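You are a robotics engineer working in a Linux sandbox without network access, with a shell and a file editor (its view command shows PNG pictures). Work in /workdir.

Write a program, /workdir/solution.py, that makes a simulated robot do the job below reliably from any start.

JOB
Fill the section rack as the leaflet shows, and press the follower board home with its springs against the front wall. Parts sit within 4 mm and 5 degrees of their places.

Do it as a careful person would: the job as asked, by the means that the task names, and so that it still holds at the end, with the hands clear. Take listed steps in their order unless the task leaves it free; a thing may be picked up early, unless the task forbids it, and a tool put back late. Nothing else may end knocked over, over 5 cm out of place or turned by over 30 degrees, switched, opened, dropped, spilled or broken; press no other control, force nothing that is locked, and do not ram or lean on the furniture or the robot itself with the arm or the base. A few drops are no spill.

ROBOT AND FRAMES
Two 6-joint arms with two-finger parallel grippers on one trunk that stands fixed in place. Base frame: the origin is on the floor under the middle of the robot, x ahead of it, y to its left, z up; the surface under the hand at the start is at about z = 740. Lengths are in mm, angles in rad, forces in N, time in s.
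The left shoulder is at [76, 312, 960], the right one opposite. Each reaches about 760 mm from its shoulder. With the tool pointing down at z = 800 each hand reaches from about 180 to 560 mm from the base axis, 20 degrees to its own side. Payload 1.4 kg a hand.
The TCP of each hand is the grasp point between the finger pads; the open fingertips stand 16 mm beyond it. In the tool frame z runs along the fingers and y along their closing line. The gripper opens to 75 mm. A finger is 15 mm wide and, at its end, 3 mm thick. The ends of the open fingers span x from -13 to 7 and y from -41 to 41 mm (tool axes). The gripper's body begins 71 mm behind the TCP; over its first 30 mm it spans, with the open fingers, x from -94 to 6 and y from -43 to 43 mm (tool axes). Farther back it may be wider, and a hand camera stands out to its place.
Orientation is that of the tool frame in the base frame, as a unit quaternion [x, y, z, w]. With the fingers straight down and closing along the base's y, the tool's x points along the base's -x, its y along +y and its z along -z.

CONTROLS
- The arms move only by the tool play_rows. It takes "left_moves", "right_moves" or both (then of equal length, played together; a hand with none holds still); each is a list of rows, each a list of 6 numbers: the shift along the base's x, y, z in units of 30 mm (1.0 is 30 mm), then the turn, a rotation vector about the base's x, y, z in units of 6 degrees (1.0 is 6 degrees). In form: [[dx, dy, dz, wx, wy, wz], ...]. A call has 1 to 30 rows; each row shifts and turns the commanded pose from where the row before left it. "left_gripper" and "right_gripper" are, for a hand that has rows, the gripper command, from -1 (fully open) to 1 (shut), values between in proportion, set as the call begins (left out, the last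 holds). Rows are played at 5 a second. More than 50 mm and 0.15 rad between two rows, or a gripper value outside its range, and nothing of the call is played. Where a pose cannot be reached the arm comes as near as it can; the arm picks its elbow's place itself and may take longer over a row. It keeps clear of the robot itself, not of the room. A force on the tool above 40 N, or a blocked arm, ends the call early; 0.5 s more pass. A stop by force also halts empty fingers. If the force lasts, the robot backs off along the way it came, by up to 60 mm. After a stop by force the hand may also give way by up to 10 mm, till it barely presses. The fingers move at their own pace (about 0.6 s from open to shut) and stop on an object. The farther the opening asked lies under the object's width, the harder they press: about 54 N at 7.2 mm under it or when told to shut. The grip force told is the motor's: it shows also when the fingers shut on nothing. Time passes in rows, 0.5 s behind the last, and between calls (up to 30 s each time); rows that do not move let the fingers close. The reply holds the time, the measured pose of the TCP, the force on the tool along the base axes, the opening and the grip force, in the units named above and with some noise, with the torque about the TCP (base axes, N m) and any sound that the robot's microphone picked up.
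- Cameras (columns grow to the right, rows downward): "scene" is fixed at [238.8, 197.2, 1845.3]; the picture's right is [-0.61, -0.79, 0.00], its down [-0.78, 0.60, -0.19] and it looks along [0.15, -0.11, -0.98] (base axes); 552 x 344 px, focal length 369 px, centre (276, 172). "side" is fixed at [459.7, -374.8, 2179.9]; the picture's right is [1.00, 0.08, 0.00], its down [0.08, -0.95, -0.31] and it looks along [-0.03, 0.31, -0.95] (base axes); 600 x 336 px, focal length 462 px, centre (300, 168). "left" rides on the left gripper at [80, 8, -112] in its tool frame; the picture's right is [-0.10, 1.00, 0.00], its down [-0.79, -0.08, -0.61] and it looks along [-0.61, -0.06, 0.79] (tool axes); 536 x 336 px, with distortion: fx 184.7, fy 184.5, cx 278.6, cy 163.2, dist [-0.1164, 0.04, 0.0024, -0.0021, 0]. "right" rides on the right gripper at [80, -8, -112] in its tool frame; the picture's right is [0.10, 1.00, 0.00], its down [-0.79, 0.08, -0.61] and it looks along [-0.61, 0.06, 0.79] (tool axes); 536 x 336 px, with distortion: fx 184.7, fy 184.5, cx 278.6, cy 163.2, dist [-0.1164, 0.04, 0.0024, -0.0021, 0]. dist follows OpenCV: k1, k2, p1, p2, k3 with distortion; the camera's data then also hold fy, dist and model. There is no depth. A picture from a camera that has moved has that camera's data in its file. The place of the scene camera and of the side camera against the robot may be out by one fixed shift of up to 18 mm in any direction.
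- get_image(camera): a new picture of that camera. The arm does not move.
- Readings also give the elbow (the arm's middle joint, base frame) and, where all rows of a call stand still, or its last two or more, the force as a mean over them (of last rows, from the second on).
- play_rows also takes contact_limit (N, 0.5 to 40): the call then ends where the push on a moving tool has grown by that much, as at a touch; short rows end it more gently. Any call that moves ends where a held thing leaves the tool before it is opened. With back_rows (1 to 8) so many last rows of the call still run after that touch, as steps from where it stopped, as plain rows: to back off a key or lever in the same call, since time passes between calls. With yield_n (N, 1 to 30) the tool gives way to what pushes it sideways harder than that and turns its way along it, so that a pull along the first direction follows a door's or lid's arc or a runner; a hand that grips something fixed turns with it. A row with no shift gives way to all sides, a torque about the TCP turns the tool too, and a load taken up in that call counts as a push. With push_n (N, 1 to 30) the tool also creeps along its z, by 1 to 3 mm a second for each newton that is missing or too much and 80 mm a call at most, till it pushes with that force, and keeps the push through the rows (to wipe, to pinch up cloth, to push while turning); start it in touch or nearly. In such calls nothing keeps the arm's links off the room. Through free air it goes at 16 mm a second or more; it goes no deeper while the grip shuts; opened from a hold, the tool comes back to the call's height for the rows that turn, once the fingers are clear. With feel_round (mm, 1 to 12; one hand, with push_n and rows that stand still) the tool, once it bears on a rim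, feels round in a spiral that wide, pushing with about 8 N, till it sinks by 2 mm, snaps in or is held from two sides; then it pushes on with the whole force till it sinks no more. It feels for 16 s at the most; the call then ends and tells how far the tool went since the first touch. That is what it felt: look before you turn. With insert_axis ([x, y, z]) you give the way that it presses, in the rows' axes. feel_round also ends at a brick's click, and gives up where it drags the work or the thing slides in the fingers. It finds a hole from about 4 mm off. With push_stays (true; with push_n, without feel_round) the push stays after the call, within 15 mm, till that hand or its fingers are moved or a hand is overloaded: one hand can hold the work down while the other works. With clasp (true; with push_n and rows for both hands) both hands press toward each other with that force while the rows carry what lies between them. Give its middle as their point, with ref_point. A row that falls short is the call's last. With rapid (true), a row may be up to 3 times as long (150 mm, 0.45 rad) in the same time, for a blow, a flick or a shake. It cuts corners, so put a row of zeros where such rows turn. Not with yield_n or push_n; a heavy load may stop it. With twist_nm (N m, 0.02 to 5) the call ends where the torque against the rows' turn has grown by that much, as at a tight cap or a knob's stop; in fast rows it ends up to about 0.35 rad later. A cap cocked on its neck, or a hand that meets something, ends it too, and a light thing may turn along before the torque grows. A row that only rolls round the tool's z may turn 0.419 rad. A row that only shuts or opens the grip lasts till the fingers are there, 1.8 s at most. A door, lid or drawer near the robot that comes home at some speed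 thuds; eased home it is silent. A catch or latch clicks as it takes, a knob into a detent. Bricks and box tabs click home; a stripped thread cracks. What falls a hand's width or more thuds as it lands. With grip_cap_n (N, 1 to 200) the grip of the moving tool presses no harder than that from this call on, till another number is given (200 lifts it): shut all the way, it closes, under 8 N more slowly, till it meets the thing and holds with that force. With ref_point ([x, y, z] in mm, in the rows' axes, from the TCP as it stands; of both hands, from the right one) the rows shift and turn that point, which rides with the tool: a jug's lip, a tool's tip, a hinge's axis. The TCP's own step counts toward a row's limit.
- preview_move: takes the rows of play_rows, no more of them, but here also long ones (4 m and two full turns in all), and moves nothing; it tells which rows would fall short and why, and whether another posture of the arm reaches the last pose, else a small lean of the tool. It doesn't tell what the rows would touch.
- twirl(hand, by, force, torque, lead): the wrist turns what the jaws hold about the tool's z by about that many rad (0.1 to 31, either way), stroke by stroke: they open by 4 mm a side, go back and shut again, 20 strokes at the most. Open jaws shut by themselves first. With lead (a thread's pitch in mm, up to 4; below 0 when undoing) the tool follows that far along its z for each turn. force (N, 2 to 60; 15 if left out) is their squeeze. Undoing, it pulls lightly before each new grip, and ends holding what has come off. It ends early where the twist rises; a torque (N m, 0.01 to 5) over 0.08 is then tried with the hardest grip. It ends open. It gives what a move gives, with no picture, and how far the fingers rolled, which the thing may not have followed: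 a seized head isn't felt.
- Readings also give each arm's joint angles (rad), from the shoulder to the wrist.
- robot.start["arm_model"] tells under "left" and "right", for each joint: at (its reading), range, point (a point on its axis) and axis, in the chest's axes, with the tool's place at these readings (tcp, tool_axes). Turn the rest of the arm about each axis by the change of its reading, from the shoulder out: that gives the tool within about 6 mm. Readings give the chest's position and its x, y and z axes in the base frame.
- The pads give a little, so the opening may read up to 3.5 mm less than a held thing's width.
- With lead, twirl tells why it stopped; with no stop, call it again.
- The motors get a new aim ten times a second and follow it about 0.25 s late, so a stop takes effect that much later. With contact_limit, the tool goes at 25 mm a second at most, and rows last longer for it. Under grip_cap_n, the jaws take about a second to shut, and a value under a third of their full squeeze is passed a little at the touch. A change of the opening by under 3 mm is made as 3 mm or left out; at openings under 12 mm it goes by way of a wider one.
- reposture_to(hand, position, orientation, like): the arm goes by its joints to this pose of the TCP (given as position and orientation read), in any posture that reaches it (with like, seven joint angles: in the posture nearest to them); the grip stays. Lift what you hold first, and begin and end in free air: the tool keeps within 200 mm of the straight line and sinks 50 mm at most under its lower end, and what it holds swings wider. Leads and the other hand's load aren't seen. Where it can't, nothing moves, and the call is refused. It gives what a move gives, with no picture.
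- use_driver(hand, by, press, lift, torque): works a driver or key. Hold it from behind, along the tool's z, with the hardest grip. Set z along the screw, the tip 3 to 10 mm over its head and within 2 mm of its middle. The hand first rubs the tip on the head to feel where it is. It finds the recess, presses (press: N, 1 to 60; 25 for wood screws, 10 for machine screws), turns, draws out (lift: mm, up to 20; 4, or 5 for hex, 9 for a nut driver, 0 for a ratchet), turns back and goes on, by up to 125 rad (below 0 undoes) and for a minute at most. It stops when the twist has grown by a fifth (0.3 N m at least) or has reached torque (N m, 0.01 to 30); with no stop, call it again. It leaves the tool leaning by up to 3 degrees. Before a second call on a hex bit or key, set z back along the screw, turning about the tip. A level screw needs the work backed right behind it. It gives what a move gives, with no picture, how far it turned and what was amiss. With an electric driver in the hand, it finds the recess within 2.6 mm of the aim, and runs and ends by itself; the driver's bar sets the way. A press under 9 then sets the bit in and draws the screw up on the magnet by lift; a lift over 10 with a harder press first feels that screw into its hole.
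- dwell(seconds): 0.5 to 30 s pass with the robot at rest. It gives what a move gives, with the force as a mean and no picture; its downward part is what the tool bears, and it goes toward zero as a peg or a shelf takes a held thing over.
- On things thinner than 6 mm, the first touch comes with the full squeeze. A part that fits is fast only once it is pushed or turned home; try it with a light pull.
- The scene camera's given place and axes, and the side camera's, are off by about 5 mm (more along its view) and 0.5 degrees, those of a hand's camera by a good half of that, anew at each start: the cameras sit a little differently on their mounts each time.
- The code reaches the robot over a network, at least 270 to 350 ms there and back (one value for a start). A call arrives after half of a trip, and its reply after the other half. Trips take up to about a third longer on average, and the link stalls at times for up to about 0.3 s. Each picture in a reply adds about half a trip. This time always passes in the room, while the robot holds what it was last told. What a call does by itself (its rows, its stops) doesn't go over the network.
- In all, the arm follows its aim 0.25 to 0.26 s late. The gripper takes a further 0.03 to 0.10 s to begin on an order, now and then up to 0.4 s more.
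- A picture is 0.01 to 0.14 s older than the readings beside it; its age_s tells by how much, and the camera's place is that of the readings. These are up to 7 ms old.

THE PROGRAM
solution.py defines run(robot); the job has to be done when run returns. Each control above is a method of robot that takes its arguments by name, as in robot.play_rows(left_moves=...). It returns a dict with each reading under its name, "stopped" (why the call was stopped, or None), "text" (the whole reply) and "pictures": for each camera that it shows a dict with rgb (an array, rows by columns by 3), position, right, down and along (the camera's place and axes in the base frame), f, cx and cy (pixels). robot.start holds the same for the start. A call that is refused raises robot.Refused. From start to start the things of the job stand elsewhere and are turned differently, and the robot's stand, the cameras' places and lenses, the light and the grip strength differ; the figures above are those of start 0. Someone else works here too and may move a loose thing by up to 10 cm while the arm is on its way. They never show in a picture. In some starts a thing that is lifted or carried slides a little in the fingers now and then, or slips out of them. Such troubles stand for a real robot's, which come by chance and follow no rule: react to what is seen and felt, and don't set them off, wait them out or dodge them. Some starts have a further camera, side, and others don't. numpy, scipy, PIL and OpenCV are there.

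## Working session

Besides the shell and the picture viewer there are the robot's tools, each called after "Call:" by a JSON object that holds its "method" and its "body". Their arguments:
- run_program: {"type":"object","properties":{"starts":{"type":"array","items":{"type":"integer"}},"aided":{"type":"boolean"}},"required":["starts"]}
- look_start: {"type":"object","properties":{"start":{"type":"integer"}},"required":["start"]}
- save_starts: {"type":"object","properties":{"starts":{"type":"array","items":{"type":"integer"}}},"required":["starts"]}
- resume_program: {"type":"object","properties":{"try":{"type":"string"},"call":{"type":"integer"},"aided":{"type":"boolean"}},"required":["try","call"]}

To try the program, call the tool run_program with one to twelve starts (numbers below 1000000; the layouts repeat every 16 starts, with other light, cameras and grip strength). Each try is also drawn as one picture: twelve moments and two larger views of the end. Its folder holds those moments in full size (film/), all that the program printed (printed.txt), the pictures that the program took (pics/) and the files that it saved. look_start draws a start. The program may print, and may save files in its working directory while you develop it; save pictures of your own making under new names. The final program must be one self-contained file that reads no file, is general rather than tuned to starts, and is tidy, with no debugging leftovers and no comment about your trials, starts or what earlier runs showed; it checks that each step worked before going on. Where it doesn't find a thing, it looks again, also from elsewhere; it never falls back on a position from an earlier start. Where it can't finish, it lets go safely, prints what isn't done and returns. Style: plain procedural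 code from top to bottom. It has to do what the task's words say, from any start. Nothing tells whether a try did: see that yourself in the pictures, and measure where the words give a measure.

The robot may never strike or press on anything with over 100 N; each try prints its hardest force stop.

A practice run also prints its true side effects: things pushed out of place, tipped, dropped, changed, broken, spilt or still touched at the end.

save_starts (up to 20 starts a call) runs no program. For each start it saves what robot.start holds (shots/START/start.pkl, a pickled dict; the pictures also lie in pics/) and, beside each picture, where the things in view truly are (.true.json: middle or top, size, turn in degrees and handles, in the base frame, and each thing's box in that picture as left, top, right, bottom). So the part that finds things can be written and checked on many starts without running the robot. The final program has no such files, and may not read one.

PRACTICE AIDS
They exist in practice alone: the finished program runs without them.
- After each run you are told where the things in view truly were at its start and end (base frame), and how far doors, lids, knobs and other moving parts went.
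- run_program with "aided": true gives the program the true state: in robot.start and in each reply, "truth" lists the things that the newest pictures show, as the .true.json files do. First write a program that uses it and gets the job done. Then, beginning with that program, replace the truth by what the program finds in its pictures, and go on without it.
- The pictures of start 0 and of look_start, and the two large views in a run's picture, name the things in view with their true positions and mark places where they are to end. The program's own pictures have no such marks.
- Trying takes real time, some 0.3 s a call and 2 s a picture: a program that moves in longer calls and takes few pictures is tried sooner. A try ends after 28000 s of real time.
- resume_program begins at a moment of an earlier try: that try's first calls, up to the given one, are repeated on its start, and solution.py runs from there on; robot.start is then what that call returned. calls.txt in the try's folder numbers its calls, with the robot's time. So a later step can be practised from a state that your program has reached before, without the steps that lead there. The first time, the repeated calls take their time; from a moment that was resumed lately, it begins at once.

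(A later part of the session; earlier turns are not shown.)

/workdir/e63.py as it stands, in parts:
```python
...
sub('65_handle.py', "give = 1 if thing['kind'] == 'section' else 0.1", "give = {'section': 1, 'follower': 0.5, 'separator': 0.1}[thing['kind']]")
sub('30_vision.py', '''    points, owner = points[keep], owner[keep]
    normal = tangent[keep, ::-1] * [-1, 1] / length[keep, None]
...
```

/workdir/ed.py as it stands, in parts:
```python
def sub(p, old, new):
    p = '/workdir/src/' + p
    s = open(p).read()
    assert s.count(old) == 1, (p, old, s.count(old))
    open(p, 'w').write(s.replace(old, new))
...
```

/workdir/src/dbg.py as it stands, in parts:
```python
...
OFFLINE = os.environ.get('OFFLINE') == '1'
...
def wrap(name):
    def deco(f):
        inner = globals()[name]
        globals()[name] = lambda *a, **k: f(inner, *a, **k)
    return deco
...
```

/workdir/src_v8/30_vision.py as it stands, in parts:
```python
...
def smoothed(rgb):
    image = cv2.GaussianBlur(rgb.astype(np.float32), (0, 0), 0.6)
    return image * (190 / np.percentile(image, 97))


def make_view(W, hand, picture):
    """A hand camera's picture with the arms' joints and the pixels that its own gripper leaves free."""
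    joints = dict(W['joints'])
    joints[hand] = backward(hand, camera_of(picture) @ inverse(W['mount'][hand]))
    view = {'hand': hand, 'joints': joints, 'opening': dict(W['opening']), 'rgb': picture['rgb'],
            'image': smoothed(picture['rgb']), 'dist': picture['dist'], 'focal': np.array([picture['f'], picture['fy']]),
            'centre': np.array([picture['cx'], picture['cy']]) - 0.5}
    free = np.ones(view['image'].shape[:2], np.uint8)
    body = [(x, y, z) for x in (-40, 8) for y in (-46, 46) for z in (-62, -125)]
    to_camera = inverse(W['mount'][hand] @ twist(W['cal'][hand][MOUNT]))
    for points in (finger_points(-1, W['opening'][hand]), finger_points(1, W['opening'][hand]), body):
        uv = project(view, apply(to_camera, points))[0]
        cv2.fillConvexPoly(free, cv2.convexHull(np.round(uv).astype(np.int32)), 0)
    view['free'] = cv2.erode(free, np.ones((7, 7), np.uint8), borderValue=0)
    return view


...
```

```bash
cd /workdir; cat src/65_handle.py src/70_insert.py
```

```text
# ---------------------------------------------------------------- looking and holding

PINCH = shift(z=8)
# How a thing may have slid and swung between the fingers, the small slides first.
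SLIDES = np.array([PINCH @ shift(x, 0, z) @ turn(y=angle) @ inverse(PINCH)
                   for x, z, angle in product(sorted(range(-36, 37, 3), key=abs), range(-9, 19, 3), np.arange(-27, 28, 1.5))])


def refit(W, views, wanted, wide=False, slide=np.eye(4)):
    """The merit and the estimate that views give if the wanted things have moved a little, or widely, or slid."""
    trial = fork(W)
    rack, things = rack_of(trial), []
    moved_to(trial, rack, rack['pose'], (4 if wide else 1) * spread_of(1, 1, 0, 0, 0, 0.3))
    for thing, copy in zip(W['things'], trial['things']):
        if thing in wanted and thing['hand']:
            # boards stay square to the pads
            give = {'section': 1, 'follower': 0.5, 'separator': 0.1}[thing['kind']]
            copy['pose'] = slide @ copy['pose']
            unsettle(trial, [copy], PINCH, (3 if wide else 1) * spread_of(1, 0.2 * give, 1, 0.7 * give, 1, 0.4 * give))
        elif thing in wanted and copy is not rack and (thing['kind'] == 'section' or thing not in placed(W)):
            unsettle(trial, [copy], copy['pose'], (4 if wide else 1) * spread_of(2.5, 2.5, 0, 0, 0, 1.5))
        # separators in their stand are too easily taken for one another
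        if thing in wanted or thing['kind'] != 'separator' or thing not in loose(W):
            things.append(copy)
    return update(trial, views, things, 14 if wide else len(views)), trial


def estimate(W, views, wanted, thorough):
    """Of the small, the wide and the sliding moves of the wanted things, take that which fits the views best."""
    score, first = refit(W, views, wanted)
    results = [(score + 10, first)]
    copies = [(thing, copy) for thing, copy in zip(W['things'], first['things']) if thing in wanted]
    for thing, copy in copies:
        if thing['hand'] and (len(views) > 1 or thing['kind'] == 'section'):
            slides = SLIDES if thorough or not is_seen(copy, 0.6) else SLIDES[:len(SLIDES) // 5]
            for slide in slides[likeliest(first, views, thing['kind'], tool_of(first, thing['hand']) @ slides @ thing['pose'])]:
                if apart(thing['kind'], slide @ thing['pose'], copy['pose']) > 2.5:
                    results.append(refit(W, views, wanted, slide=slide))
    if not all(is_seen(copy, 0.62) for _, copy in copies):
        results.append(refit(W, views, wanted, wide=True))
    adopt(W, max(results, key=lambda result: result[0])[1])


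def look(W, hands, *wanted, thorough=False):
    """Take pictures into the estimate; they must show the wanted things."""
    estimate(W, [snap(W, hand) for hand in hands], wanted, thorough)
    for thing in wanted:
        need(is_seen(thing, 0.58 if thing['kind'] == 'rack' else 0.47), f"the {thing['kind']} is not where it should be")


def is_gripping(W, hand, width):
    return max(0.45, width - 6) < W['opening'][hand] < width + 2.5


def grab(W, way):
    """Find the thing from close by and shut the fingers on it."""
    hand, thing, grasp = way['hand'], way['thing'], way['grasp']
    travel(W, hand, pose_of(W, thing) @ grasp @ shift(z=-40), CEILING - 30 * (grasp[2, 2] > -0.7))
    set_grip(W, hand, way['width'] + way['spare'])
    look(W, HANDS if thing['hand'] else [hand], thing)
    settle(W, hand, pose_of(W, thing) @ grasp @ shift(z=-25), 3)
    settle(W, hand, pose_of(W, thing) @ grasp, 1.3)
    set_grip(W, hand, 0)
    need(is_gripping(W, hand, way['width']), f"the fingers have missed the {thing['kind']}")


def note_grip(W, way):
    """The fingers centre a thing and turn it square to them, but a section can rock on its thin rail."""
    hand, thing, rail = way['hand'], way['thing'], way['width'] > 30
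    off = untwist(inverse(tool_of(W, hand)) @ pose_of(W, thing) @ way['grasp'] @ PINCH) - untwist(PINCH)
    thing.update(hand=hand, width=way['width'])
    put_at(W, thing, PINCH @ twist(off * [1, 0, 1, rail, 1, 0]) @ inverse(way['grasp'] @ PINCH),
           spread_of(1.5, 0.5, 1.5, 2 if rail else 0.25, 1.5, 0.3), PINCH)


def lift(W, way):
    """Lift the grabbed thing a little and see how it lies in the hand."""
    hand, thing = way['hand'], way['thing']
    thing['home'] = way['goal'] if 'lie' in way else thing['pose']
    note_grip(W, way)
    go_through(W, hand, [shift(z=25) @ tool_of(W, hand)])
    need(is_gripping(W, hand, way['width']), f"the {thing['kind']} has slipped out")
    look(W, [hand], thing)


def let_go(W, hand, opening, M, spread):
    """Open the fingers and note that the held thing stands at about M."""
    thing = held_by(W, hand)
    follow(W, hand, [W['joints'][hand]])
    set_grip(W, hand, opening)
    thing['hand'] = None
    put_at(W, thing, M, spread)


def back_off(W, hand):
    go_through(W, hand, [tool_of(W, hand) @ shift(z=-40)])


def marks_of(thing):
    """Marks on the tool by which a held thing is steered: the ends of its foot and a point above."""
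    x = HALF[thing['kind']][0]
    return apply(thing['pose'], [(x, 0, 0), (-x, 0, 0), (0, 0, 40)])


def way_down(W, thing, spot):
    return way_up(W, thing['hand'], shift(z=12) @ spot @ inverse(thing['pose']), CEILING + 12)[::-1]


def set_down(W, thing, spot):
    """Stand the held thing on a spot of the table."""
    hand = thing['hand']
    travel(W, hand, true_tool(hand, W['cal'][hand], way_down(W, thing, spot)[0]))
    look(W, HANDS, thing, thorough=True)
    follow(W, hand, way_down(W, thing, spot), learn=True)
    look(W, HANDS, thing)
    settle(W, hand, shift(z=8) @ spot @ inverse(thing['pose']), 1.5, marks_of(thing))
    follow(W, hand, [nodded(W, hand, W['joints'][hand], mm) for mm in (3, 6, 9, 12, 14)])
    let_go(W, hand, thing['width'] + 16, upright(pose_of(W, thing), spot[2, 3]), standing(thing['kind'], 2, 1))
    back_off(W, hand)
    look(W, [hand], thing)


def make_room(W, way, goal):
    """Take the idle hand out of the way that the other will go, to a thing and on to its goal."""
    at, to = way['thing']['pose'] @ way['grasp'], goal @ way['grasp']
    ends = [tool_of(W, way['hand']), shift(z=40) @ at, at, shift(z=140) @ at, shift(z=40) @ to, to]
    watch(W, other(way['hand']), ends[:1] + [M for A, B in zip(ends, ends[1:]) for M in between(A, B, 40)])


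def drag(W, way):
    """Slide the rack over the table to its goal."""
    hand, rack = way['hand'], way['thing']
    make_room(W, way, way['goal'])
    grab(W, way)
    hold = inverse(rack['pose']) @ tool_of(W, hand)
    go_through(W, hand, [shift(z=2) @ M @ hold for M in (rack['pose'], way['goal'])] + [way['goal'] @ hold], 6)
    follow(W, hand, [W['joints'][hand]])
    set_grip(W, hand, way['width'] + 18)
    moved_to(W, rack, upright(tool_of(W, hand) @ inverse(hold), TABLE), standing('rack', 3, 2))
    back_off(W, hand)
    look(W, [hand], rack)


def move(W, way):
    """Stand a part on another spot of the table; a fallen section is turned upright on the way."""
    thing, lie = way['thing'], way.get('lie', np.eye(4))
    as_found = dict(way, grasp=lie @ way['grasp'])
    make_room(W, as_found, shift(z=140) @ way['goal'] @ inverse(lie))
    grab(W, as_found)
    thing.update(kind=thing['kind'].split()[-1], pose=thing['pose'] @ lie)
    lift(W, way)
    set_down(W, thing, way['goal'])


def hand_over(W, way):
    """Hold a board up in the air and let the other hand take it."""
    taker, thing = way['hand'], way['thing']
    giver = other(taker)
    park(W, taker)
    travel(W, giver, way['goal'] @ inverse(thing['pose']))
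    need(is_gripping(W, giver, way['width']), f"the {thing['kind']} has slipped out")
    look(W, [giver], thing, thorough=True)
    grab(W, way)
    note_grip(W, way)
    set_grip(W, giver, way['width'] + 18)
    back_off(W, giver)
    park(W, giver)
    need(is_gripping(W, taker, way['width']), f"the {thing['kind']} has slipped out")
    look(W, [taker], thing)


def nodded(W, hand, q, mm):
    """Motor angles with the shoulder alone lowered so that the tool sinks by so much."""
    reach = np.linalg.norm((forward(hand, q)[:3, 3] - shoulder(hand))[:2]) - 20
    return q + [0, mm / reach, 0, 0, 0, 0]


# ---------------------------------------------------------------- putting parts into the rack

def tool_for(W, thing, M):
    """The tool's pose that has its held thing at M in the rack's frame."""
    return rack_of(W)['pose'] @ M @ inverse(thing['pose'])


def in_rack(W, thing):
    return inverse(rack_of(W)['pose']) @ pose_of(W, thing)


def foot_heights(W, thing):
    return apply(in_rack(W, thing), foot_points(thing['kind']))[:, 2]


def lead(W, thing, *poses, step=2.5):
    """Lead a held thing through poses in the rack's frame."""
    go_through(W, thing['hand'], [tool_for(W, thing, M) for M in poses], step)


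def line_up(W, thing, M, above, within):
    """Look and correct until the shoulder alone can bring the held thing down to M."""
    hand = thing['hand']
    for _ in range(3):
        q = joints_for(hand, W['cal'][hand], tool_for(W, thing, M))
        goal = true_tool(hand, W['cal'][hand], nodded(W, hand, q, -above))
        need(slack(q) > 0, f"the {thing['kind']} cannot be brought to its place as it is held")
        error = error_to(W, hand, goal, marks_of(thing))
        settle(W, hand, goal, within, marks_of(thing))
        if error < 5:
            break
        look(W, HANDS, rack_of(W), thing)


def dip(W, thing, height):
    """Sink the held thing's lowest corner to a height in the rack. One joint alone keeps its line best."""
    hand, way = thing['hand'], foot_heights(W, thing).min() - height
    follow(W, hand, [nodded(W, hand, W['joints'][hand], way * k / 4) for k in range(1, 5)])


def seen_heights(W, thing):
    look(W, HANDS, rack_of(W), thing)
    return foot_heights(W, thing)


def enter_separator(W, thing, place, stray):
    """One corner goes into its slot first, then the other. Returns whether both are in."""
    s, rim = low_end(W, thing['hand'], place), RACK_HEIGHT
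    line_up(W, thing, posed('separator', place, -0.9 * s, stray, rim - 0.5, 0, 4 * s), 4.5, 0.8)
    dip(W, thing, rim - 10)
    if seen_heights(W, thing).min() > rim - 2.5:
        return False
    line_up(W, thing, posed('separator', place, 0.1 * s, stray, rim - 10.4, 0, 2.5 * s), 4.5, 0.8)
    dip(W, thing, rim - 20)
    if seen_heights(W, thing).max() < rim - 2.5:
        return True
    # the second corner bears on the rim, and is rubbed about until it drops
    M, pivot = shift(3 * s, 0, -6) @ in_rack(W, thing), shift(113 * s, place[1, 3])
    lead(W, thing, *[pivot @ turn(z=angle) @ inverse(pivot) @ M for angle in (0, 1.2, -1.2, 0)], step=1.5)
    return seen_heights(W, thing).max() < rim - 2.5


def enter_rim(W, thing, place, y):
    """One end goes in first and feels for the side wall, or pushes a neighbour to it; then the other end follows.

    Returns whether both are in."""
    kind, s, rim = thing['kind'], low_end(W, thing['hand'], place), RACK_HEIGHT
    clear = max([3] + [4 - s * offset_of(W, t)[0] for t in neighbours(W, place)])
    line_up(W, thing, posed(kind, place, -clear * s, y, rim, 0, TIP[kind] * s), 5, 1.3)
    dip(W, thing, rim - 7)
    lead(W, thing, posed(kind, place, 2.5 * s, y, rim - 7.5, 0, TIP[kind] * s), posed(kind, place, 2 * s, y, rim - 10))
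    return seen_heights(W, thing).max() < rim - 4


def enter_section(W, thing, place, stray):
    """Below the rim, the front edge drops behind its separator and pushes it on. Returns whether it is in its cell."""
    top, front = SEPARATOR_TOP, place[1, 3] < SLOTS[2]
    if not enter_rim(W, thing, place, (-5 if front else -1.5) + stray):
        return False
    if front:
        steps = [(-5, top - 8), (1.5, top - 16)]
    else:
        steps = [(4.5 + stray, top + 2, 8), (4 + stray, top - 7, 8), (-4.5, top - 8, 8), (-4, top - 13, 3), (-1.5, top - 18)]
    lead(W, thing, *[posed('section', place, 0, *step) for step in steps])
    return seen_heights(W, thing).max() < top - 5


def enter_follower(W, thing, place, stray):
    return enter_rim(W, thing, place, stray - 3)


PLAY = {'separator': spread_of(0.5, 0.4, 4, 0.2, 0.7, 0.1), 'section': spread_of(1.5, 1, 4, 0.7, 0.5, 0.5),
        'follower': spread_of(0.8, 1, 4, 0.7, 0.7, 0.3)}
ENTER = {'separator': enter_separator, 'section': enter_section, 'follower': enter_follower}


def release(W, thing):
    """Lower a part that is in its cell as far as the fingers have room, and let it go."""
    hand, kind, place = thing['hand'], thing['kind'], thing['place']
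    heights = {opening: release_height(W, thing, place, inverse(thing['pose']), opening) or 36
               for opening in thing['width'] + np.array([4, 7, 10])}
    opening = min(heights, key=lambda opening: heights[opening] - 0.6 * opening)
    height, first = heights[opening], min(92, foot_heights(W, thing).min() - 5)
    # the front row is open to the front, and is leant against its separator
    y = 1.5 * (place[1, 3] == ROWS[-1])
    lead(W, thing, posed(kind, place, 0, y, first), posed(kind, place, 0, y, height + 8), step=8)
    lead(W, thing, posed(kind, place, 0, y, height - 4 * (height == place[2, 3])))
    let_go(W, hand, opening, rack_of(W)['pose'] @ place, PLAY[kind])
    # rising in the plane of the fingers, they don't hook the part
    M = tool_of(W, hand)
    go_through(W, hand, [shift(*way * ([0, 0, 1] - M[2, 1] * M[:3, 1])) @ M for way in (15, 45)], 4)


def insert(W, thing, place):
    """Bring the held part into its cell of the rack and let it go."""
    hand, kind = thing['hand'], thing['kind']
    above = tool_for(W, thing, arrival(W, hand, kind, place))
    travel(W, hand, above)
    watch(W, other(hand), list(between(above, tool_for(W, thing, place), 40)) + [above])
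    look(W, HANDS, rack_of(W), thing, thorough=True)
    for stray in (0, 0, -0.7, 0.7, -1.2, 1.2):
        if ENTER[kind](W, thing, place, stray):
            thing['place'], W['row'] = place, place[1, 3]
            release(W, thing)
            return
        lead(W, thing, shift(z=RACK_HEIGHT + 6 - foot_heights(W, thing).min()) @ in_rack(W, thing), step=5)
    raise Trouble(f'the {kind} does not go in')


def offset_of(W, thing):
    """The way from a part's place to its middle, along the rack's axes."""
    return middle_of(thing['kind'], in_rack(W, thing)) - middle_of(thing['kind'], thing['place'])


def is_seated(W, thing):
    """Whether a part is near enough to its place where it is free. Along its row it is put right by its neighbour."""
    x, y, z = offset_of(W, thing)
    return max(-y, z - 0.5) < 3.3 and max(y, -z) < 5 and abs(x) < 12


def press(W, thing, beyond):
    """Press on the middle of a board's top edge with the shut fingers, aiming so far beyond its seat."""
    rack, top = rack_of(W)['pose'], HEIGHT[thing['kind']]
    pushes = np.array([pinch(0, 0, top, heading, lean) @ shift(x=-2) for heading in (0, 180) for lean in range(-25, 26, 5)])
    down = shift(z=thing['place'][2, 3] - in_rack(W, thing)[2, 3] - beyond)
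    costs = {hand: 10 * (1 + pushes[:, 2, 2]) + picking(W, hand, thing['pose'] @ pushes) for hand in HANDS}
    hand = min(HANDS, key=lambda hand: costs[hand].min() + np.linalg.norm(tool_of(W, hand)[:3, 3] - rack[:3, 3]) / 50)
    at = thing['pose'] @ pushes[costs[hand].argmin()]
    watch(W, other(hand), [tool_of(W, hand), shift(z=40) @ at, at])
    travel(W, hand, shift(z=25) @ at)
    set_grip(W, hand, 0)
    look(W, HANDS, rack_of(W), thing)
    at = thing['pose'] @ pushes[costs[hand].argmin()]
    settle(W, hand, shift(z=6) @ at, 1.2)
    go_through(W, hand, [at, down @ at], 3)
    go_through(W, hand, [shift(z=45) @ at], 6)
    unsettle(W, [thing], thing['pose'], spread_of(1, 1, 6, 0.5, 1, 0.3))


def newest_row(W):
    """The parts of the row that was filled last; the follower counts with the row that it presses on."""
    return [t for t in placed(W) if t['place'][1, 3] in (W['row'], max(W['row'], ROWS[-1]))]


def seat_parts(W):
    """See that the newest parts stand at their places, and put them right where they don't. The follower is pressed home."""
    parts = newest_row(W)
    for attempt in range(4):
        look(W, HANDS, rack_of(W), *parts)
        amiss = [t for t in parts if not is_seated(W, t) or (t['kind'] == 'follower' and not attempt)]
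        if not amiss:
            return
        part = max(amiss, key=lambda t: (t['kind'] == 'follower', np.linalg.norm(offset_of(W, t)[1:])))
        need(attempt < 3, f"a {part['kind']} does not sit at its place")
        if part['kind'] == 'follower':
            press(W, part, (10, 25, 45)[attempt])
        else:
            way = best_regrasp(W, part)
            need(way, f"a {part['kind']} is off its place and cannot be taken again")
            make_room(W, way, part['pose'])
            grab(W, way)
            lift(W, way)
            release(W, part)
```

```bash
cd /workdir; cat src/dbg.py; cat summ.py; cat ex/drop.py; cat core.py
```

```text
# ---- development helpers
import pickle, copy, time, builtins, os, traceback
np.set_printoptions(suppress=True, linewidth=200, precision=2)
LOG = []
KINDS = {'section rack': 'rack', 'comb section': 'section', 'separator': 'separator', 'sprung follower board': 'follower'}
OFFLINE = os.environ.get('OFFLINE') == '1'
if not OFFLINE:
    OUT = open('out.txt', 'w', buffering=1)
    def say(*a, **k): builtins.print(*a, file=OUT, **k)
    def print(*a, **k): say('PRINT', *a); builtins.print(*a, **k)
else:
    say = builtins.print
def freeze(W):
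    return copy.deepcopy({k: v for k, v in W.items() if k not in ('robot', 'reading', 'views')})
def save_log():
    pickle.dump(LOG, open('log.pkl', 'wb'))
def truth_things(truth):
    out = []
    for t in truth:
        if t['name'] in KINDS and abs(t['centre'][1]) < 650:
            M = shift(t['centre'][0], t['centre'][1], t['foot_top_z'][0]) @ turn(z=t['yaw'])
            if KINDS[t['name']] == 'follower': M = M @ shift(y=5.6)
            out.append((KINDS[t['name']], M))
    return out
def overlay(W, view, k=2):
    im = np.clip(view['rgb'][..., ::-1] * (220 / np.percentile(view['rgb'], 97)), 0, 255).astype(np.uint8)
    im = cv2.resize(im, None, fx=k, fy=k, interpolation=cv2.INTER_CUBIC)
    if not W['things']: return im
    uv, n, style, J, owner, edge = edge_points(W, view, W['things'], np.zeros(len(W['cov'])))
    for u, o in zip((uv + .5) * k - .5, owner):
        cv2.circle(im, (int(round(u[0])), int(round(u[1]))), 1, (0, 0, 255) if W['things'][o]['hand'] else (0, 200, 0), -1)
    return im
def show(M):
    return '%s %s' % (np.round(M[:3, 3], 1), np.round(Rotation.from_matrix(M[:3, :3]).as_euler('ZYX', degrees=True), 1))
def showv(M):
    v = untwist(M); return '%s %s' % (np.round(v[:3], 1), np.round(np.degrees(v[3:]), 1))
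def showcal(W, h):
    c = W['cal'][h]; return '%s dq %s sag %s base %s mount %s %s' % (h[0], np.degrees(c[OFFSET]).round(1), np.degrees(c[SAG]).round(1), c[BASE].round(1), c[MOUNT][:3].round(1), np.degrees(c[MOUNT][3:]).round(1))
def centre_of(W, t): return apply(pose_of(W, t), [[0, 0, HEIGHT[t['kind']] / 2]])[0]
def truth_rel(W, t):
    T = W.get('truth')
    try:
        r = [x for x in T if x['name'] == 'section rack'][0]
        c = centre_of(W, t); x = min((x for x in T if KINDS.get(x['name']) == t['kind']), key=lambda x: np.linalg.norm(np.subtract(x['centre'], c)))
    except Exception: return ''
    R = shift(*r['centre'][:2], TABLE) @ turn(z=r['yaw'])
    return 'T %s tilt %s foot %.0f R %.0f %.0f %.0f' % (apply(inverse(R), [x['centre']])[0].round(1), x['tilt'], x['foot_top_z'][0] - TABLE, *r['centre'][:2], r['yaw'])
def est_rel(W, t):
    M = in_rack(W, t); z = foot_heights(W, t)
    N = M @ turn(z=180 * (M[0, 0] < 0))
    return 'c %s z %.1f..%.1f rot %s' % (apply(M, [[0, 0, HEIGHT[t['kind']] / 2]])[0].round(1), z.min(), z.max(), np.degrees(untwist(N)[3:]).round(1))
def save_state(W, name):
    pickle.dump(freeze(W), open(name + '.pkl', 'wb')); say('STATE', name, 't', W['reading']['t'], 'calls', CALLS[0])
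def load_state(robot, f):
    W = pickle.load(open(f, 'rb')); W['robot'] = Counted(robot); read(W, robot.start)
    if placed(W): W.setdefault('row', min(t['place'][1, 3] for t in placed(W) if t['kind'] == 'section' or len(placed(W)) < 4))
    return W
CALLS = [0]; NPIC = [0]; VIEWS = []; NSTATE = [0]
class Counted:
    def __init__(s, r): s.r = r; s.start = r.start; s.Refused = r.Refused
    def __getattr__(s, n):
        f = getattr(s.r, n)
        def g(*a, **k):
            CALLS[0] += 1
            r = f(*a, **k)
            if n == 'get_image': s.truth = r.get('truth') or []
            else:
                L = [l for l in r.get('text', '').split('\n') if l and not l.startswith(('t:', 'left_', 'right_', 'chest', 'truth', 'truly'))]
                if r.get('stopped') or any('reach' in l or 'ound' in l or 'heard' in l for l in L): say('  !!', n, r.get('stopped'), [l[:300] for l in L], [np.degrees(np.delete(r[h + '_joint angles'], 2)).round() for h in HANDS if h + '_moves' in k])
            return r
        return g
def wrap(name):
    def deco(f):
        inner = globals()[name]
        globals()[name] = lambda *a, **k: f(inner, *a, **k)
    return deco
def caller(): return [f.name for f in traceback.extract_stack() if f.name not in ('<lambda>', '_', 'caller', 'seen_heights')][-1]
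def verdict(robot):
    T = []
    for c in ('scene', 'left', 'right'): T += [t for t in robot.get_image(camera=c).get('truth') or [] if t not in T]
    r = [x for x in T if x['name'] == 'section rack']
    if not r: return
    R = inverse(shift(*r[0]['centre'][:2], TABLE) @ turn(z=r[0]['yaw'])); worst = []
    for kind, places in STEPS:
        for M in places:
            want = apply(M, [(0, -4.5 * (kind == 'follower'), HEIGHT[kind] / 2)])[0]
            c = [(np.linalg.norm(apply(R, [x['centre']])[0] - want), min(x['tilt'], 180 - x['tilt']), abs((x['yaw'] - r[0]['yaw'] + 90) % 180 - 90)) for x in T if KINDS.get(x['name']) == kind]
            worst.append(min(c) if c else (999, 0, 0))
    say('VERDICT', np.max(worst, 0).round(1), [round(w[0]) for w in worst])
if not OFFLINE:
    @wrap('new_world')
    def _(f, robot):
        W = f(robot); W['robot'] = Counted(robot); return W
    @wrap('snap')
    def _(f, W, hand):
        v = f(W, hand); VIEWS.append(v)
        W['truth'] = (W.get('truth', []) if len(VIEWS) > 1 else []) + W['robot'].truth
        return v
    @wrap('look')
    def _(f, W, hands, *wanted, **kw):
        VIEWS.clear(); before = freeze(W); NPIC[0] += 1; who = caller()
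        try: f(W, hands, *wanted, **kw)
        finally:
            LOG.append(dict(kind='look', n=NPIC[0], before=before, wanted=[W['things'].index(t) for t in wanted], views=[{k: x for k, x in v.items() if k not in ('image', 'slopes')} for v in VIEWS], truth=W.get('truth')))
            pickle.dump(LOG.pop(), open('look_%03d.pkl' % NPIC[0], 'wb'))
            cv2.imwrite('ov_%03d.jpg' % NPIC[0], np.vstack([overlay(W, v) for v in VIEWS]))
            t = wanted[-1]
            say('  %3d %-9s %s' % (NPIC[0], who[:9], '/'.join('%d' % (100 * t['seen'][1]) + '(%d)' % t['seen'][0] * (t['seen'][0] < 30) for t in wanted)), est_rel(W, t) if t['kind'] != 'rack' else show(t['pose']), truth_rel(W, t))
    @wrap('take_stock')
    def _(f, W):
        VIEWS.clear(); before = freeze(W); NSTATE[0] += 1
        try: f(W)
        finally:
            pickle.dump((before, [{k: x for k, x in v.items() if k not in ('image', 'slopes')} for v in VIEWS], W.get('truth')), open('stock_%d.pkl' % NSTATE[0], 'wb'))
            say('stock', len(VIEWS), 'views', ' '.join('%s(%.0f,%.0f,%.0f)' % (t['kind'][:3], *t['pose'][:2, 3], yaw_of(t['pose'])) for t in W['things'] if t['place'] is None))
            for h in HANDS: say('  ', showcal(W, h))
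        save_state(W, 's%d' % NSTATE[0])
    @wrap('grab')
    def _(f, W, way):
        t = way['thing']
        say('--', t['kind'], W['things'].index(t), 'at', t['pose'][:2, 3].round(), way['hand'], 'cost %.1f' % way['cost'], 'G', show(way['grasp']), '->', way.get('goal', np.eye(4))[:2, 3].round(), round(yaw_of(way.get('goal', np.eye(4)))), 't', W['reading']['t'])
        try: f(W, way)
        finally: say('      grip', W['opening'][way['hand']])
    @wrap('clear_hands')
    def _(f, W):
        NSTATE[0] += 1; save_state(W, 's%d' % NSTATE[0]); return f(W)
    @wrap('fetch')
    def _(f, W, *a):
        NSTATE[0] += 1; save_state(W, 's%d' % NSTATE[0]); return f(W, *a)
    @wrap('let_go')
    def _(f, W, hand, *a):
        say('      let go', est_rel(W, held_by(W, hand)), 'open %.0f' % a[0]); f(W, hand, *a)
    @wrap('line_up')
    def _(f, W, t, M, *a):
        f(W, t, M, *a); say('      lined    ', est_rel(W, t), 'q3 %.0f' % np.degrees(W['joints'][t['hand']][2]))
    @wrap('need')
    def _(f, c, why):
        if not c: say('TROUBLE', why, 'in', '>'.join(x.name for x in traceback.extract_stack() if x.name not in ('<lambda>', '_') and x.name in globals()))
        f(c, why)
    @wrap('run')
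    def _(f, robot):
        try: f(robot)
        except Exception: say(traceback.format_exc()[-900:]); builtins.print('CRASH')
        verdict(robot)
import glob,sys,re
for f in sorted(glob.glob('/workdir/runs/%s*/out.txt'%sys.argv[1]),key=lambda f:int(re.search(r'start(\d+)',f).group(1))):
    s=open(f,errors='ignore').read(); n=int(re.search(r'start(\d+)',f).group(1)); B=s.split('\n-- ')[1:]
    def tag(b):
        k=b[:3]
        if 'insert' in b: return k+('%d'%(b.count('enter_rim') or (b.count('enter_sep')+1)//2))+'!'*('TROUBLE' in b)
        return '['+k+(' re' if '-> [0. 0.]' in b else '')+'!'*('TROUBLE' in b)+']'
    print(n,'L%d'%(n%16),' '.join(map(tag,B)).replace('1 ',' '),re.findall(r'VERDICT.*',s))
    for l in s.split('\n'):
        if l.startswith('TROUBLE') or 'Error' in l: print('     ',l[8:].replace('; the commanded pose is now the measured one','').replace('run>work>','')[:170])

DROP = {}; DROPS = []; RNG = np.random.default_rng(int(time.time() * 1000) % 100000)
@wrap('lift')
def _(f, W, way):
    f(W, way); DROP.clear()
    if way['thing']['kind'] == 'section' and way['thing']['place'] is None and len(DROPS) < 2 and way['width'] > 30 and RNG.random() < 0.4: DROP[way['hand']] = int(RNG.integers(12, 50) if RNG.random() < 0.65 else RNG.integers(50, 130))
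@wrap('let_go')
def _(f, *a):
    DROP.clear(); f(*a)
def dropping(s, **k):
    hand = 'left' if 'left_moves' in k else 'right'; rows = k[hand + '_moves']; g = Counted.__getattr__(s, 'play_rows')
    if hand in DROP:
        if DROP[hand] < len(rows):
            n = DROP.pop(hand); DROPS.append(n)
            if n: g(**{hand + '_moves': rows[:n]})
            r = dict(g(**{hand + '_moves': rows[n:n + 3], hand + '_gripper': -1})); r['stopped'] = 'test drop'
            say('DROP at', r[hand + '_position']); return r
        DROP[hand] -= len(rows)
    return g(**k)
Counted.play_rows = dropping
@wrap('take_stock')
def _(f, W):
    f(W)
    T = W['robot'].get_image(camera='scene').get('truth') or []
    say('   odd:', [(t['centre'], t['tilt'], t['foot_top_z']) for t in T if KINDS.get(t['name']) in COUNT and 3 < t['tilt'] < 177 or t['name'] == 'comb section' and t['foot_top_z'][0] > 750], 'found', len(W['things']))
import glob,os; os.environ["OFFLINE"]="1"
for _f in sorted(glob.glob('/workdir/src/[0-9]*.py'))+['/workdir/src/dbg.py']:
    exec(compile(open(_f).read(),_f,'exec'),globals())
from mont import mont
import json,sys
class FakeRobot:
    def __init__(s,start): s.start=start
def start_of(n): return pickle.load(open(f'/workdir/shots/{n}/start.pkl','rb'))
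def truth_of(n): return truth_things(json.load(open(f'/workdir/shots/{n}/pics/000_side.true.json'))['things'])
def rundir(run): return sorted(glob.glob('/workdir/runs/%s'%run))[-1]
def look_of(run,n):
    """world, views, wanted and truth of a logged look"""
    e=pickle.load(open(rundir(run)+'/look_%03d.pkl'%n,'rb')); W=e['before']; W['truth']=e['truth']
    return W,[dict(v,image=smoothed(v['rgb'])) for v in e['views']],[W['things'][k] for k in e['wanted']]
def stock_of(run,n=1):
    W,views,T=pickle.load(open(rundir(run)+'/stock_%d.pkl'%n,'rb'))
    return W,[dict(v,image=smoothed(v['rgb'])) for v in views],T
def state_of(run,n): return pickle.load(open(rundir(run)+'/s%d.pkl'%n,'rb'))
def rectify(W,v,M,x0,x1,y0,y1,k):
    xs,ys=np.meshgrid(np.arange(x0,x1,1/k),np.arange(y1,y0,-1/k))
    P=apply(inverse(eye_of(W,v))@M,np.c_[xs.ravel(),ys.ravel(),0*xs.ravel()])
    uv=project(v,P)[0].reshape(xs.shape+(2,)).astype(np.float32)
    return cv2.remap(v['rgb'][...,::-1],uv[...,0],uv[...,1],cv2.INTER_CUBIC)
def survey_of(n):
    W,views,T=pickle.load(open(glob.glob('/workdir/runs/01[78]_start%d/survey.pkl'%n)[0],'rb'))
    for v in views: v['image']=smoothed(v['rgb'])
    return W,views,truth_things(T)
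```

```bash
cd /workdir; cp -r src src_v9; python3 - <<'E'
from ed import *
sub('30_vision.py',"""    view = {'hand': hand, 'joints': joints, 'opening': dict(W['opening']), 'rgb': picture['rgb'],
            'image': smoothed(picture['rgb']), 'dist': picture['dist'], 'focal': np.array([picture['f'], picture['fy']]),
            'centre': np.array([picture['cx'], picture['cy']]) - 0.5}""","""    view = {'hand': hand, 'joints': joints, 'opening': dict(W['opening']), 'image': smoothed(picture['rgb']),
            'dist': picture['dist'], 'focal': np.array([picture['f'], picture['fy']]),
            'centre': np.array([picture['cx'], picture['cy']]) - 0.5}""")
sub('dbg.py',"""if not OFFLINE:
    @wrap('new_world')""","""@wrap('make_view')
def _(f, W, hand, picture): return dict(f(W, hand, picture), rgb=picture['rgb'])
if not OFFLINE:
    @wrap('new_world')""")
E
cat > final.sh <<'E'
#!/bin/bash
cat /workdir/src/[0-8]*.py > /workdir/solution.py
python3 -m py_compile /workdir/solution.py
E
chmod +x final.sh; ./final.sh; wc solution.py; python3 -m pyflakes solution.py 2>&1 | head; awk 'length>130' solution.py | wc -l
```

```text
 2012 12919 93410 solution.py
python3.13: No module named pyflakes
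3
```

Call:
{"method": "run_program", "body": {"starts": [166,167,168,169,170,171,172,173,174,175], "aided": false}}

```text
start 166: the program ran to its end; ended at 1465 s after 630 calls; force stops 0; side effects: none; picture: runs/052_start166/film.png
truly, at the start (base frame, mm): section rack middle [401.0, 150.0, 798.0], turned -86.0 degrees; separator middle [425.0, 539.0, 792.0], turned 0.0 degrees; separator middle [425.0, 506.0, 792.0], turned 0.0 degrees; separator middle [425.0, 471.0, 792.0], turned 0.0 degrees; comb section middle [542.0, 362.0, 794.0], turned -117.0 degrees; comb section middle [551.0, -55.0, 794.0], turned 156.0 degrees; comb section middle [426.0, 354.0, 794.0], turned -92.0 degrees; comb section middle [433.0, -85.0, 794.0], turned -86.0 degrees; comb section middle [343.0, 356.0, 794.0], turned -84.0 degrees; comb section middle [340.0, -98.0, 794.0], turned -83.0 degrees; comb section middle [250.0, 402.0, 794.0], turned -91.0 degrees; comb section middle [246.0, -93.0, 794.0], turned -95.0 degrees; sprung follower board middle [425.0, -204.0, 802.0], turned -180.0 degrees
truly, at the end (base frame, mm): section rack middle [402.0, 150.0, 798.0], turned -86.0 degrees; separator middle [413.0, 151.0, 800.0], turned 94.0 degrees; separator middle [362.0, 148.0, 800.0], turned -86.0 degrees; separator middle [465.0, 154.0, 800.0], turned -87.0 degrees; comb section middle [391.0, 95.0, 800.0], turned 94.0 degrees; comb section middle [333.0, 201.0, 800.0], turned -87.0 degrees; comb section middle [486.0, 211.0, 800.0], turned 94.0 degrees; comb section middle [340.0, 92.0, 800.0], turned -86.0 degrees; comb section middle [493.0, 102.0, 800.0], turned 93.0 degrees; comb section middle [441.0, 98.0, 800.0], turned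 -86.0 degrees; comb section middle [436.0, 208.0, 800.0], turned 94.0 degrees; comb section middle [383.0, 204.0, 800.0], turned -86.0 degrees; sprung follower board middle [300.0, 144.0, 801.0], turned -86.0 degrees; divider middle [305.0, -748.0, 800.0], turned 0.0 degrees; mini frame middle [480.0, -743.0, 799.0], turned 0.0 degrees

start 167: the program ran to its end; ended at 1477 s after 631 calls; force stops 0; side effects: none; picture: runs/052_start167/film.png
truly, at the start (base frame, mm): section rack middle [451.0, 54.0, 798.0], turned -93.0 degrees; separator middle [425.0, 439.0, 792.0], turned 0.0 degrees; separator middle [425.0, 406.0, 792.0], turned 0.0 degrees; separator middle [425.0, 371.0, 792.0], turned 0.0 degrees; comb section middle [500.0, 265.0, 794.0], turned -90.0 degrees; comb section middle [576.0, -165.0, 794.0], turned -76.0 degrees; comb section middle [433.0, 280.0, 794.0], turned -91.0 degrees; comb section middle [442.0, -201.0, 794.0], turned -73.0 degrees; comb section middle [342.0, 266.0, 794.0], turned -85.0 degrees; comb section middle [347.0, -158.0, 794.0], turned -84.0 degrees; comb section middle [233.0, 233.0, 794.0], turned -76.0 degrees; comb section middle [232.0, -74.0, 794.0], turned -86.0 degrees; sprung follower board middle [425.0, -304.0, 802.0], turned -180.0 degrees
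truly, at the end (base frame, mm): section rack middle [408.0, 54.0, 798.0], turned -94.0 degrees; separator middle [419.0, 53.0, 800.0], turned -94.0 degrees; separator middle [470.0, 49.0, 800.0], turned -94.0 degrees; separator middle [368.0, 56.0, 800.0], turned -94.0 degrees; comb section middle [397.0, 109.0, 800.0], turned 86.0 degrees; comb section middle [339.0, 4.0, 800.0], turned -93.0 degrees; comb section middle [500.0, 103.0, 800.0], turned 87.0 degrees; comb section middle [389.0, 1.0, 800.0], turned 86.0 degrees; comb section middle [493.0, -7.0, 800.0], turned 86.0 degrees; comb section middle [442.0, -2.0, 800.0], turned -94.0 degrees; comb section middle [344.0, 113.0, 800.0], turned -93.0 degrees; comb section middle [448.0, 106.0, 800.0], turned 86.0 degrees; sprung follower board middle [306.0, 60.0, 801.0], turned -93.0 degrees

start 168: the program ran to its end; ended at 1280 s after 559 calls; force stops 0; side effects: none; picture: runs/052_start168/film.png
truly, at the start (base frame, mm): section rack middle [406.0, -9.0, 798.0], turned 169.0 degrees; separator middle [425.0, 389.0, 792.0], turned 0.0 degrees; separator middle [425.0, 356.0, 792.0], turned 0.0 degrees; separator middle [425.0, 321.0, 792.0], turned 0.0 degrees; comb section middle [510.0, 227.0, 794.0], turned -92.0 degrees; comb section middle [545.0, -252.0, 794.0], turned -93.0 degrees; comb section middle [434.0, 207.0, 794.0], turned -91.0 degrees; comb section middle [470.0, -265.0, 794.0], turned -98.0 degrees; comb section middle [360.0, 224.0, 794.0], turned -83.0 degrees; comb section middle [347.0, -263.0, 794.0], turned -85.0 degrees; comb section middle [249.0, 242.0, 794.0], turned 25.0 degrees; comb section middle [223.0, -244.0, 794.0], turned -91.0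 degrees; sprung follower board middle [425.0, -354.0, 802.0], turned -180.0 degrees
truly, at the end (base frame, mm): section rack middle [373.0, -30.0, 798.0], turned 171.0 degrees; separator middle [372.0, -41.0, 800.0], turned -9.0 degrees; separator middle [363.0, -92.0, 800.0], turned -9.0 degrees; separator middle [380.0, 10.0, 800.0], turned -9.0 degrees; comb section middle [428.0, -23.0, 800.0], turned -9.0 degrees; comb section middle [313.0, -58.0, 800.0], turned -9.0 degrees; comb section middle [420.0, -75.0, 800.0], turned -9.0 degrees; comb section middle [305.0, -109.0, 800.0], turned -9.0 degrees; comb section middle [321.0, -7.0, 800.0], turned -9.0 degrees; comb section middle [413.0, -125.0, 800.0], turned -9.0 degrees; comb section middle [329.0, 45.0, 800.0], turned -9.0 degrees; comb section middle [436.0, 26.0, 800.0], turned -9.0 degrees; sprung follower board middle [388.0, 71.0, 801.0], turned 171.0 degrees

start 169: the program ran to its end; ended at 1311 s after 564 calls; force stops 0; side effects: none; picture: runs/052_start169/film.png
truly, at the start (base frame, mm): section rack middle [506.0, 78.0, 798.0], turned -96.0 degrees; separator middle [475.0, 489.0, 792.0], turned 0.0 degrees; separator middle [475.0, 456.0, 792.0], turned 0.0 degrees; separator middle [475.0, 421.0, 792.0], turned 0.0 degrees; comb section middle [556.0, 321.0, 794.0], turned -88.0 degrees; comb section middle [561.0, -131.0, 794.0], turned -85.0 degrees; comb section middle [480.0, 304.0, 794.0], turned -93.0 degrees; comb section middle [480.0, -126.0, 794.0], turned -90.0 degrees; comb section middle [404.0, 326.0, 794.0], turned -93.0 degrees; comb section middle [398.0, -145.0, 794.0], turned -94.0 degrees; comb section middle [291.0, 330.0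, 794.0], turned -118.0 degrees; comb section middle [283.0, -72.0, 794.0], turned -108.0 degrees; sprung follower board middle [475.0, -254.0, 802.0], turned -180.0 degrees
truly, at the end (base frame, mm): section rack middle [400.0, 103.0, 798.0], turned -96.0 degrees; separator middle [360.0, 108.0, 800.0], turned -96.0 degrees; separator middle [462.0, 96.0, 800.0], turned -96.0 degrees; separator middle [411.0, 101.0, 800.0], turned -96.0 degrees; comb section middle [391.0, 160.0, 800.0], turned -96.0 degrees; comb section middle [339.0, 164.0, 800.0], turned -96.0 degrees; comb section middle [442.0, 154.0, 800.0], turned -96.0 degrees; comb section middle [380.0, 51.0, 800.0], turned -96.0 degrees; comb section middle [493.0, 149.0, 800.0], turned 84.0 degrees; comb section middle [329.0, 56.0, 800.0], turned -96.0 degrees; comb section middle [481.0, 40.0, 800.0], turned 84.0 degrees; comb section middle [431.0, 45.0, 800.0], turned -96.0 degrees; sprung follower board middle [299.0, 114.0, 801.0], turned -96.0 degrees

start 170: the program ran to its end; ended at 1898 s after 826 calls; force stops 0; side effects: none; picture: runs/052_start170/film.png
truly, at the start (base frame, mm): section rack middle [441.0, -26.0, 798.0], turned -86.0 degrees; separator middle [475.0, 389.0, 792.0], turned 0.0 degrees; separator middle [475.0, 356.0, 792.0], turned 0.0 degrees; separator middle [475.0, 321.0, 792.0], turned 0.0 degrees; comb section middle [564.0, 188.0, 794.0], turned -90.0 degrees; comb section middle [568.0, -246.0, 794.0], turned -94.0 degrees; comb section middle [475.0, 210.0, 794.0], turned -87.0 degrees; comb section middle [492.0, -231.0, 794.0], turned -86.0 degrees; comb section middle [394.0, 215.0, 794.0], turned 87.0 degrees; comb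 section middle [402.0, -255.0, 794.0], turned -100.0 degrees; comb section middle [310.0, 223.0, 794.0], turned -90.0 degrees; comb section middle [311.0, -272.0, 794.0], turned -94.0 degrees; sprung follower board middle [475.0, -354.0, 802.0], turned -180.0 degrees
truly, at the end (base frame, mm): section rack middle [378.0, -17.0, 798.0], turned -86.0 degrees; separator middle [390.0, -15.0, 800.0], turned -86.0 degrees; separator middle [441.0, -11.0, 800.0], turned -86.0 degrees; separator middle [338.0, -21.0, 800.0], turned -86.0 degrees; comb section middle [308.0, 33.0, 800.0], turned 94.0 degrees; comb section middle [316.0, -75.0, 800.0], turned -86.0 degrees; comb section middle [412.0, 41.0, 800.0], turned -86.0 degrees; comb section middle [420.0, -68.0, 800.0], turned 94.0 degrees; comb section middle [462.0, 44.0, 800.0], turned 94.0 degrees; comb section middle [471.0, -64.0, 800.0], turned 94.0 degrees; comb section middle [359.0, 37.0, 800.0], turned 94.0 degrees; comb section middle [369.0, -71.0, 800.0], turned 95.0 degrees; sprung follower board middle [277.0, -24.0, 801.0], turned -86.0 degrees
Taking a fresh look, since the rack is not where it should be.
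Taking a fresh look, since the separator does not go in.

start 171: the program ran to its end; ended at 1900 s after 805 calls; force stops 0; side effects: none; picture: runs/052_start171/film.png
truly, at the start (base frame, mm): section rack middle [453.0, 82.0, 798.0], turned -88.0 degrees; separator middle [425.0, 489.0, 792.0], turned 0.0 degrees; separator middle [425.0, 456.0, 792.0], turned 0.0 degrees; separator middle [425.0, 421.0, 792.0], turned 0.0 degrees; comb section middle [541.0, 314.0, 794.0], turned -123.0 degrees; comb section middle [595.0, -128.0, 794.0], turned -175.0 degrees; comb section middle [442.0, 322.0, 794.0], turned -86.0 degrees; comb section middle [444.0, -163.0, 794.0], turned -58.0 degrees; comb section middle [346.0, 289.0, 794.0], turned -86.0 degrees; comb section middle [348.0, -118.0, 794.0], turned -82.0 degrees; comb section middle [245.0, 196.0, 794.0], turned -74.0 degrees; comb section middle [215.0, -8.0, 794.0], turned -90.0 degrees; sprung follower board middle [425.0, -254.0, 802.0], turned -180.0 degrees
truly, at the end (base frame, mm): section rack middle [453.0, 82.0, 798.0], turned -88.0 degrees; separator middle [516.0, 83.0, 800.0], turned -88.0 degrees; separator middle [465.0, 82.0, 800.0], turned -88.0 degrees; separator middle [413.0, 80.0, 800.0], turned -88.0 degrees; comb section middle [491.0, 30.0, 800.0], turned 92.0 degrees; comb section middle [437.0, 135.0, 800.0], turned 92.0 degrees; comb section middle [540.0, 140.0, 800.0], turned 92.0 degrees; comb section middle [440.0, 27.0, 800.0], turned 92.0 degrees; comb section middle [489.0, 138.0, 800.0], turned 92.0 degrees; comb section middle [543.0, 31.0, 800.0], turned -89.0 degrees; comb section middle [389.0, 27.0, 800.0], turned -88.0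 degrees; comb section middle [385.0, 135.0, 800.0], turned -89.0 degrees; sprung follower board middle [351.0, 80.0, 801.0], turned -89.0 degrees
Taking a fresh look, since the left arm stopped short: stopped in row 18 (left hand): the held thing left the tool; the commanded pose is now the measured one.
Taking a fresh look, since the left arm stopped short: stopped in row 5 (left hand): the held thing left the tool; the commanded pose is now the measured one.

start 172: the program ran to its end; ended at 1410 s after 590 calls; force stops 0; side effects: none; picture: runs/052_start172/film.png
truly, at the start (base frame, mm): section rack middle [495.0, -64.0, 798.0], turned -86.0 degrees; separator middle [525.0, 339.0, 792.0], turned 0.0 degrees; separator middle [525.0, 306.0, 792.0], turned 0.0 degrees; separator middle [525.0, 271.0, 792.0], turned 0.0 degrees; comb section middle [624.0, 190.0, 794.0], turned -103.0 degrees; comb section middle [639.0, -283.0, 794.0], turned -81.0 degrees; comb section middle [538.0, 138.0, 794.0], turned -77.0 degrees; comb section middle [549.0, -303.0, 794.0], turned -106.0 degrees; comb section middle [449.0, 151.0, 794.0], turned -99.0 degrees; comb section middle [447.0, -270.0, 794.0], turned -95.0 degrees; comb section middle [333.0, 171.0, 794.0], turned -74.0 degrees; comb section middle [313.0, -241.0, 794.0], turned -86.0 degrees; sprung follower board middle [525.0, -404.0, 802.0], turned -180.0 degrees
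truly, at the end (base frame, mm): section rack middle [405.0, -63.0, 798.0], turned -85.0 degrees; separator middle [467.0, -58.0, 800.0], turned -85.0 degrees; separator middle [416.0, -63.0, 800.0], turned -85.0 degrees; separator middle [365.0, -67.0, 800.0], turned -85.0 degrees; comb section middle [336.0, -14.0, 800.0], turned -85.0 degrees; comb section middle [344.0, -122.0, 800.0], turned 95.0 degrees; comb section middle [395.0, -118.0, 800.0], turned -86.0 degrees; comb section middle [446.0, -114.0, 800.0], turned -85.0 degrees; comb section middle [386.0, -9.0, 800.0], turned 95.0 degrees; comb section middle [489.0, -2.0, 800.0], turned -85.0 degrees; comb section middle [437.0, -6.0, 800.0], turned -85.0 degrees; comb section middle [498.0, -110.0, 800.0], turned 94.0 degrees; sprung follower board middle [304.0, -71.0, 801.0], turned -85.0 degrees

start 173: the program ran to its end; ended at 1356 s after 585 calls; force stops 0; side effects: none; picture: runs/052_start173/film.png
truly, at the start (base frame, mm): section rack middle [431.0, 11.0, 798.0], turned -87.0 degrees; separator middle [425.0, 389.0, 792.0], turned 0.0 degrees; separator middle [425.0, 356.0, 792.0], turned 0.0 degrees; separator middle [425.0, 321.0, 792.0], turned 0.0 degrees; comb section middle [521.0, 237.0, 794.0], turned -88.0 degrees; comb section middle [506.0, -247.0, 794.0], turned -99.0 degrees; comb section middle [436.0, 223.0, 794.0], turned -97.0 degrees; comb section middle [420.0, -251.0, 794.0], turned -93.0 degrees; comb section middle [346.0, 226.0, 794.0], turned -88.0 degrees; comb section middle [334.0, -218.0, 794.0], turned -90.0 degrees; comb section middle [268.0, 237.0, 794.0], turned -89.0 degrees; comb section middle [245.0, -208.0, 794.0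], turned -82.0 degrees; sprung follower board middle [425.0, -354.0, 802.0], turned -180.0 degrees
truly, at the end (base frame, mm): section rack middle [357.0, -5.0, 798.0], turned -87.0 degrees; separator middle [317.0, -8.0, 800.0], turned -87.0 degrees; separator middle [420.0, 0.0, 800.0], turned -87.0 degrees; separator middle [369.0, -5.0, 800.0], turned -87.0 degrees; comb section middle [288.0, 46.0, 800.0], turned 93.0 degrees; comb section middle [295.0, -63.0, 800.0], turned -87.0 degrees; comb section middle [443.0, 54.0, 800.0], turned 94.0 degrees; comb section middle [449.0, -54.0, 800.0], turned 93.0 degrees; comb section middle [391.0, 52.0, 800.0], turned 94.0 degrees; comb section middle [398.0, -57.0, 800.0], turned -87.0 degrees; comb section middle [340.0, 49.0, 800.0], turned 93.0 degrees; comb section middle [346.0, -60.0, 800.0], turned 93.0 degrees; sprung follower board middle [256.0, -11.0, 801.0], turned -87.0 degrees

start 174: the program ran to its end; ended at 1243 s after 534 calls; force stops 0; side effects: none; picture: runs/052_start174/film.png
truly, at the start (base frame, mm): section rack middle [400.0, -49.0, 798.0], turned -92.0 degrees; separator middle [425.0, 339.0, 792.0], turned 0.0 degrees; separator middle [425.0, 306.0, 792.0], turned 0.0 degrees; separator middle [425.0, 271.0, 792.0], turned 0.0 degrees; comb section middle [505.0, 185.0, 794.0], turned -96.0 degrees; comb section middle [517.0, -300.0, 794.0], turned -90.0 degrees; comb section middle [429.0, 167.0, 794.0], turned -94.0 degrees; comb section middle [439.0, -274.0, 794.0], turned -79.0 degrees; comb section middle [350.0, 168.0, 794.0], turned -82.0 degrees; comb section middle [355.0, -303.0, 794.0], turned -86.0 degrees; comb section middle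 [233.0, 193.0, 794.0], turned -93.0 degrees; comb section middle [241.0, -267.0, 794.0], turned -98.0 degrees; sprung follower board middle [425.0, -404.0, 802.0], turned -180.0 degrees
truly, at the end (base frame, mm): section rack middle [400.0, -49.0, 798.0], turned -92.0 degrees; separator middle [463.0, -52.0, 800.0], turned -92.0 degrees; separator middle [411.0, -50.0, 800.0], turned -92.0 degrees; separator middle [360.0, -47.0, 800.0], turned -92.0 degrees; comb section middle [333.0, -101.0, 800.0], turned 88.0 degrees; comb section middle [438.0, 5.0, 800.0], turned -92.0 degrees; comb section middle [337.0, 8.0, 800.0], turned 88.0 degrees; comb section middle [487.0, -106.0, 800.0], turned -92.0 degrees; comb section middle [491.0, 3.0, 800.0], turned -92.0 degrees; comb section middle [435.0, -105.0, 800.0], turned 88.0 degrees; comb section middle [387.0, 6.0, 800.0], turned -92.0 degrees; comb section middle [384.0, -103.0, 800.0], turned -92.0 degrees; sprung follower board middle [298.0, -45.0, 801.0], turned -92.0 degrees

start 175: the program ran to its end; ended at 1498 s after 652 calls; force stops 0; side effects: none; picture: runs/052_start175/film.png
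truly, at the start (base frame, mm): section rack middle [485.0, 102.0, 798.0], turned -94.0 degrees; separator middle [525.0, 489.0, 792.0], turned 0.0 degrees; separator middle [525.0, 456.0, 792.0], turned 0.0 degrees; separator middle [525.0, 421.0, 792.0], turned 0.0 degrees; comb section middle [685.0, 230.0, 794.0], turned -89.0 degrees; comb section middle [676.0, -135.0, 794.0], turned -89.0 degrees; comb section middle [539.0, 304.0, 794.0], turned -94.0 degrees; comb section middle [584.0, -130.0, 794.0], turned -87.0 degrees; comb section middle [463.0, 326.0, 794.0], turned -86.0 degrees; comb section middle [456.0, -106.0, 794.0], turned -90.0 degrees; comb section middle [351.0, 328.0, 794.0], turned -90.0 degrees; comb section middle [360.0, -145.0, 794.0], turned -121.0 degrees; sprung follower board middle [525.0, -254.0, 802.0], turned -180.0 degrees; divider middle [405.0, -798.0, 800.0], turned 0.0 degrees
truly, at the end (base frame, mm): section rack middle [432.0, 117.0, 798.0], turned -94.0 degrees; separator middle [392.0, 121.0, 800.0], turned -94.0 degrees; separator middle [443.0, 116.0, 800.0], turned -94.0 degrees; separator middle [495.0, 112.0, 800.0], turned -94.0 degrees; comb section middle [371.0, 177.0, 800.0], turned 85.0 degrees; comb section middle [363.0, 69.0, 800.0], turned -95.0 degrees; comb section middle [474.0, 168.0, 800.0], turned -94.0 degrees; comb section middle [421.0, 172.0, 800.0], turned 86.0 degrees; comb section middle [516.0, 56.0, 800.0], turned -94.0 degrees; comb section middle [414.0, 64.0, 800.0], turned -94.0 degrees; comb section middle [525.0, 165.0, 800.0], turned 86.0 degrees; comb section middle [465.0, 60.0, 800.0], turned -95.0 degrees; sprung follower board middle [331.0, 125.0, 801.0], turned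 -94.0 degrees
```

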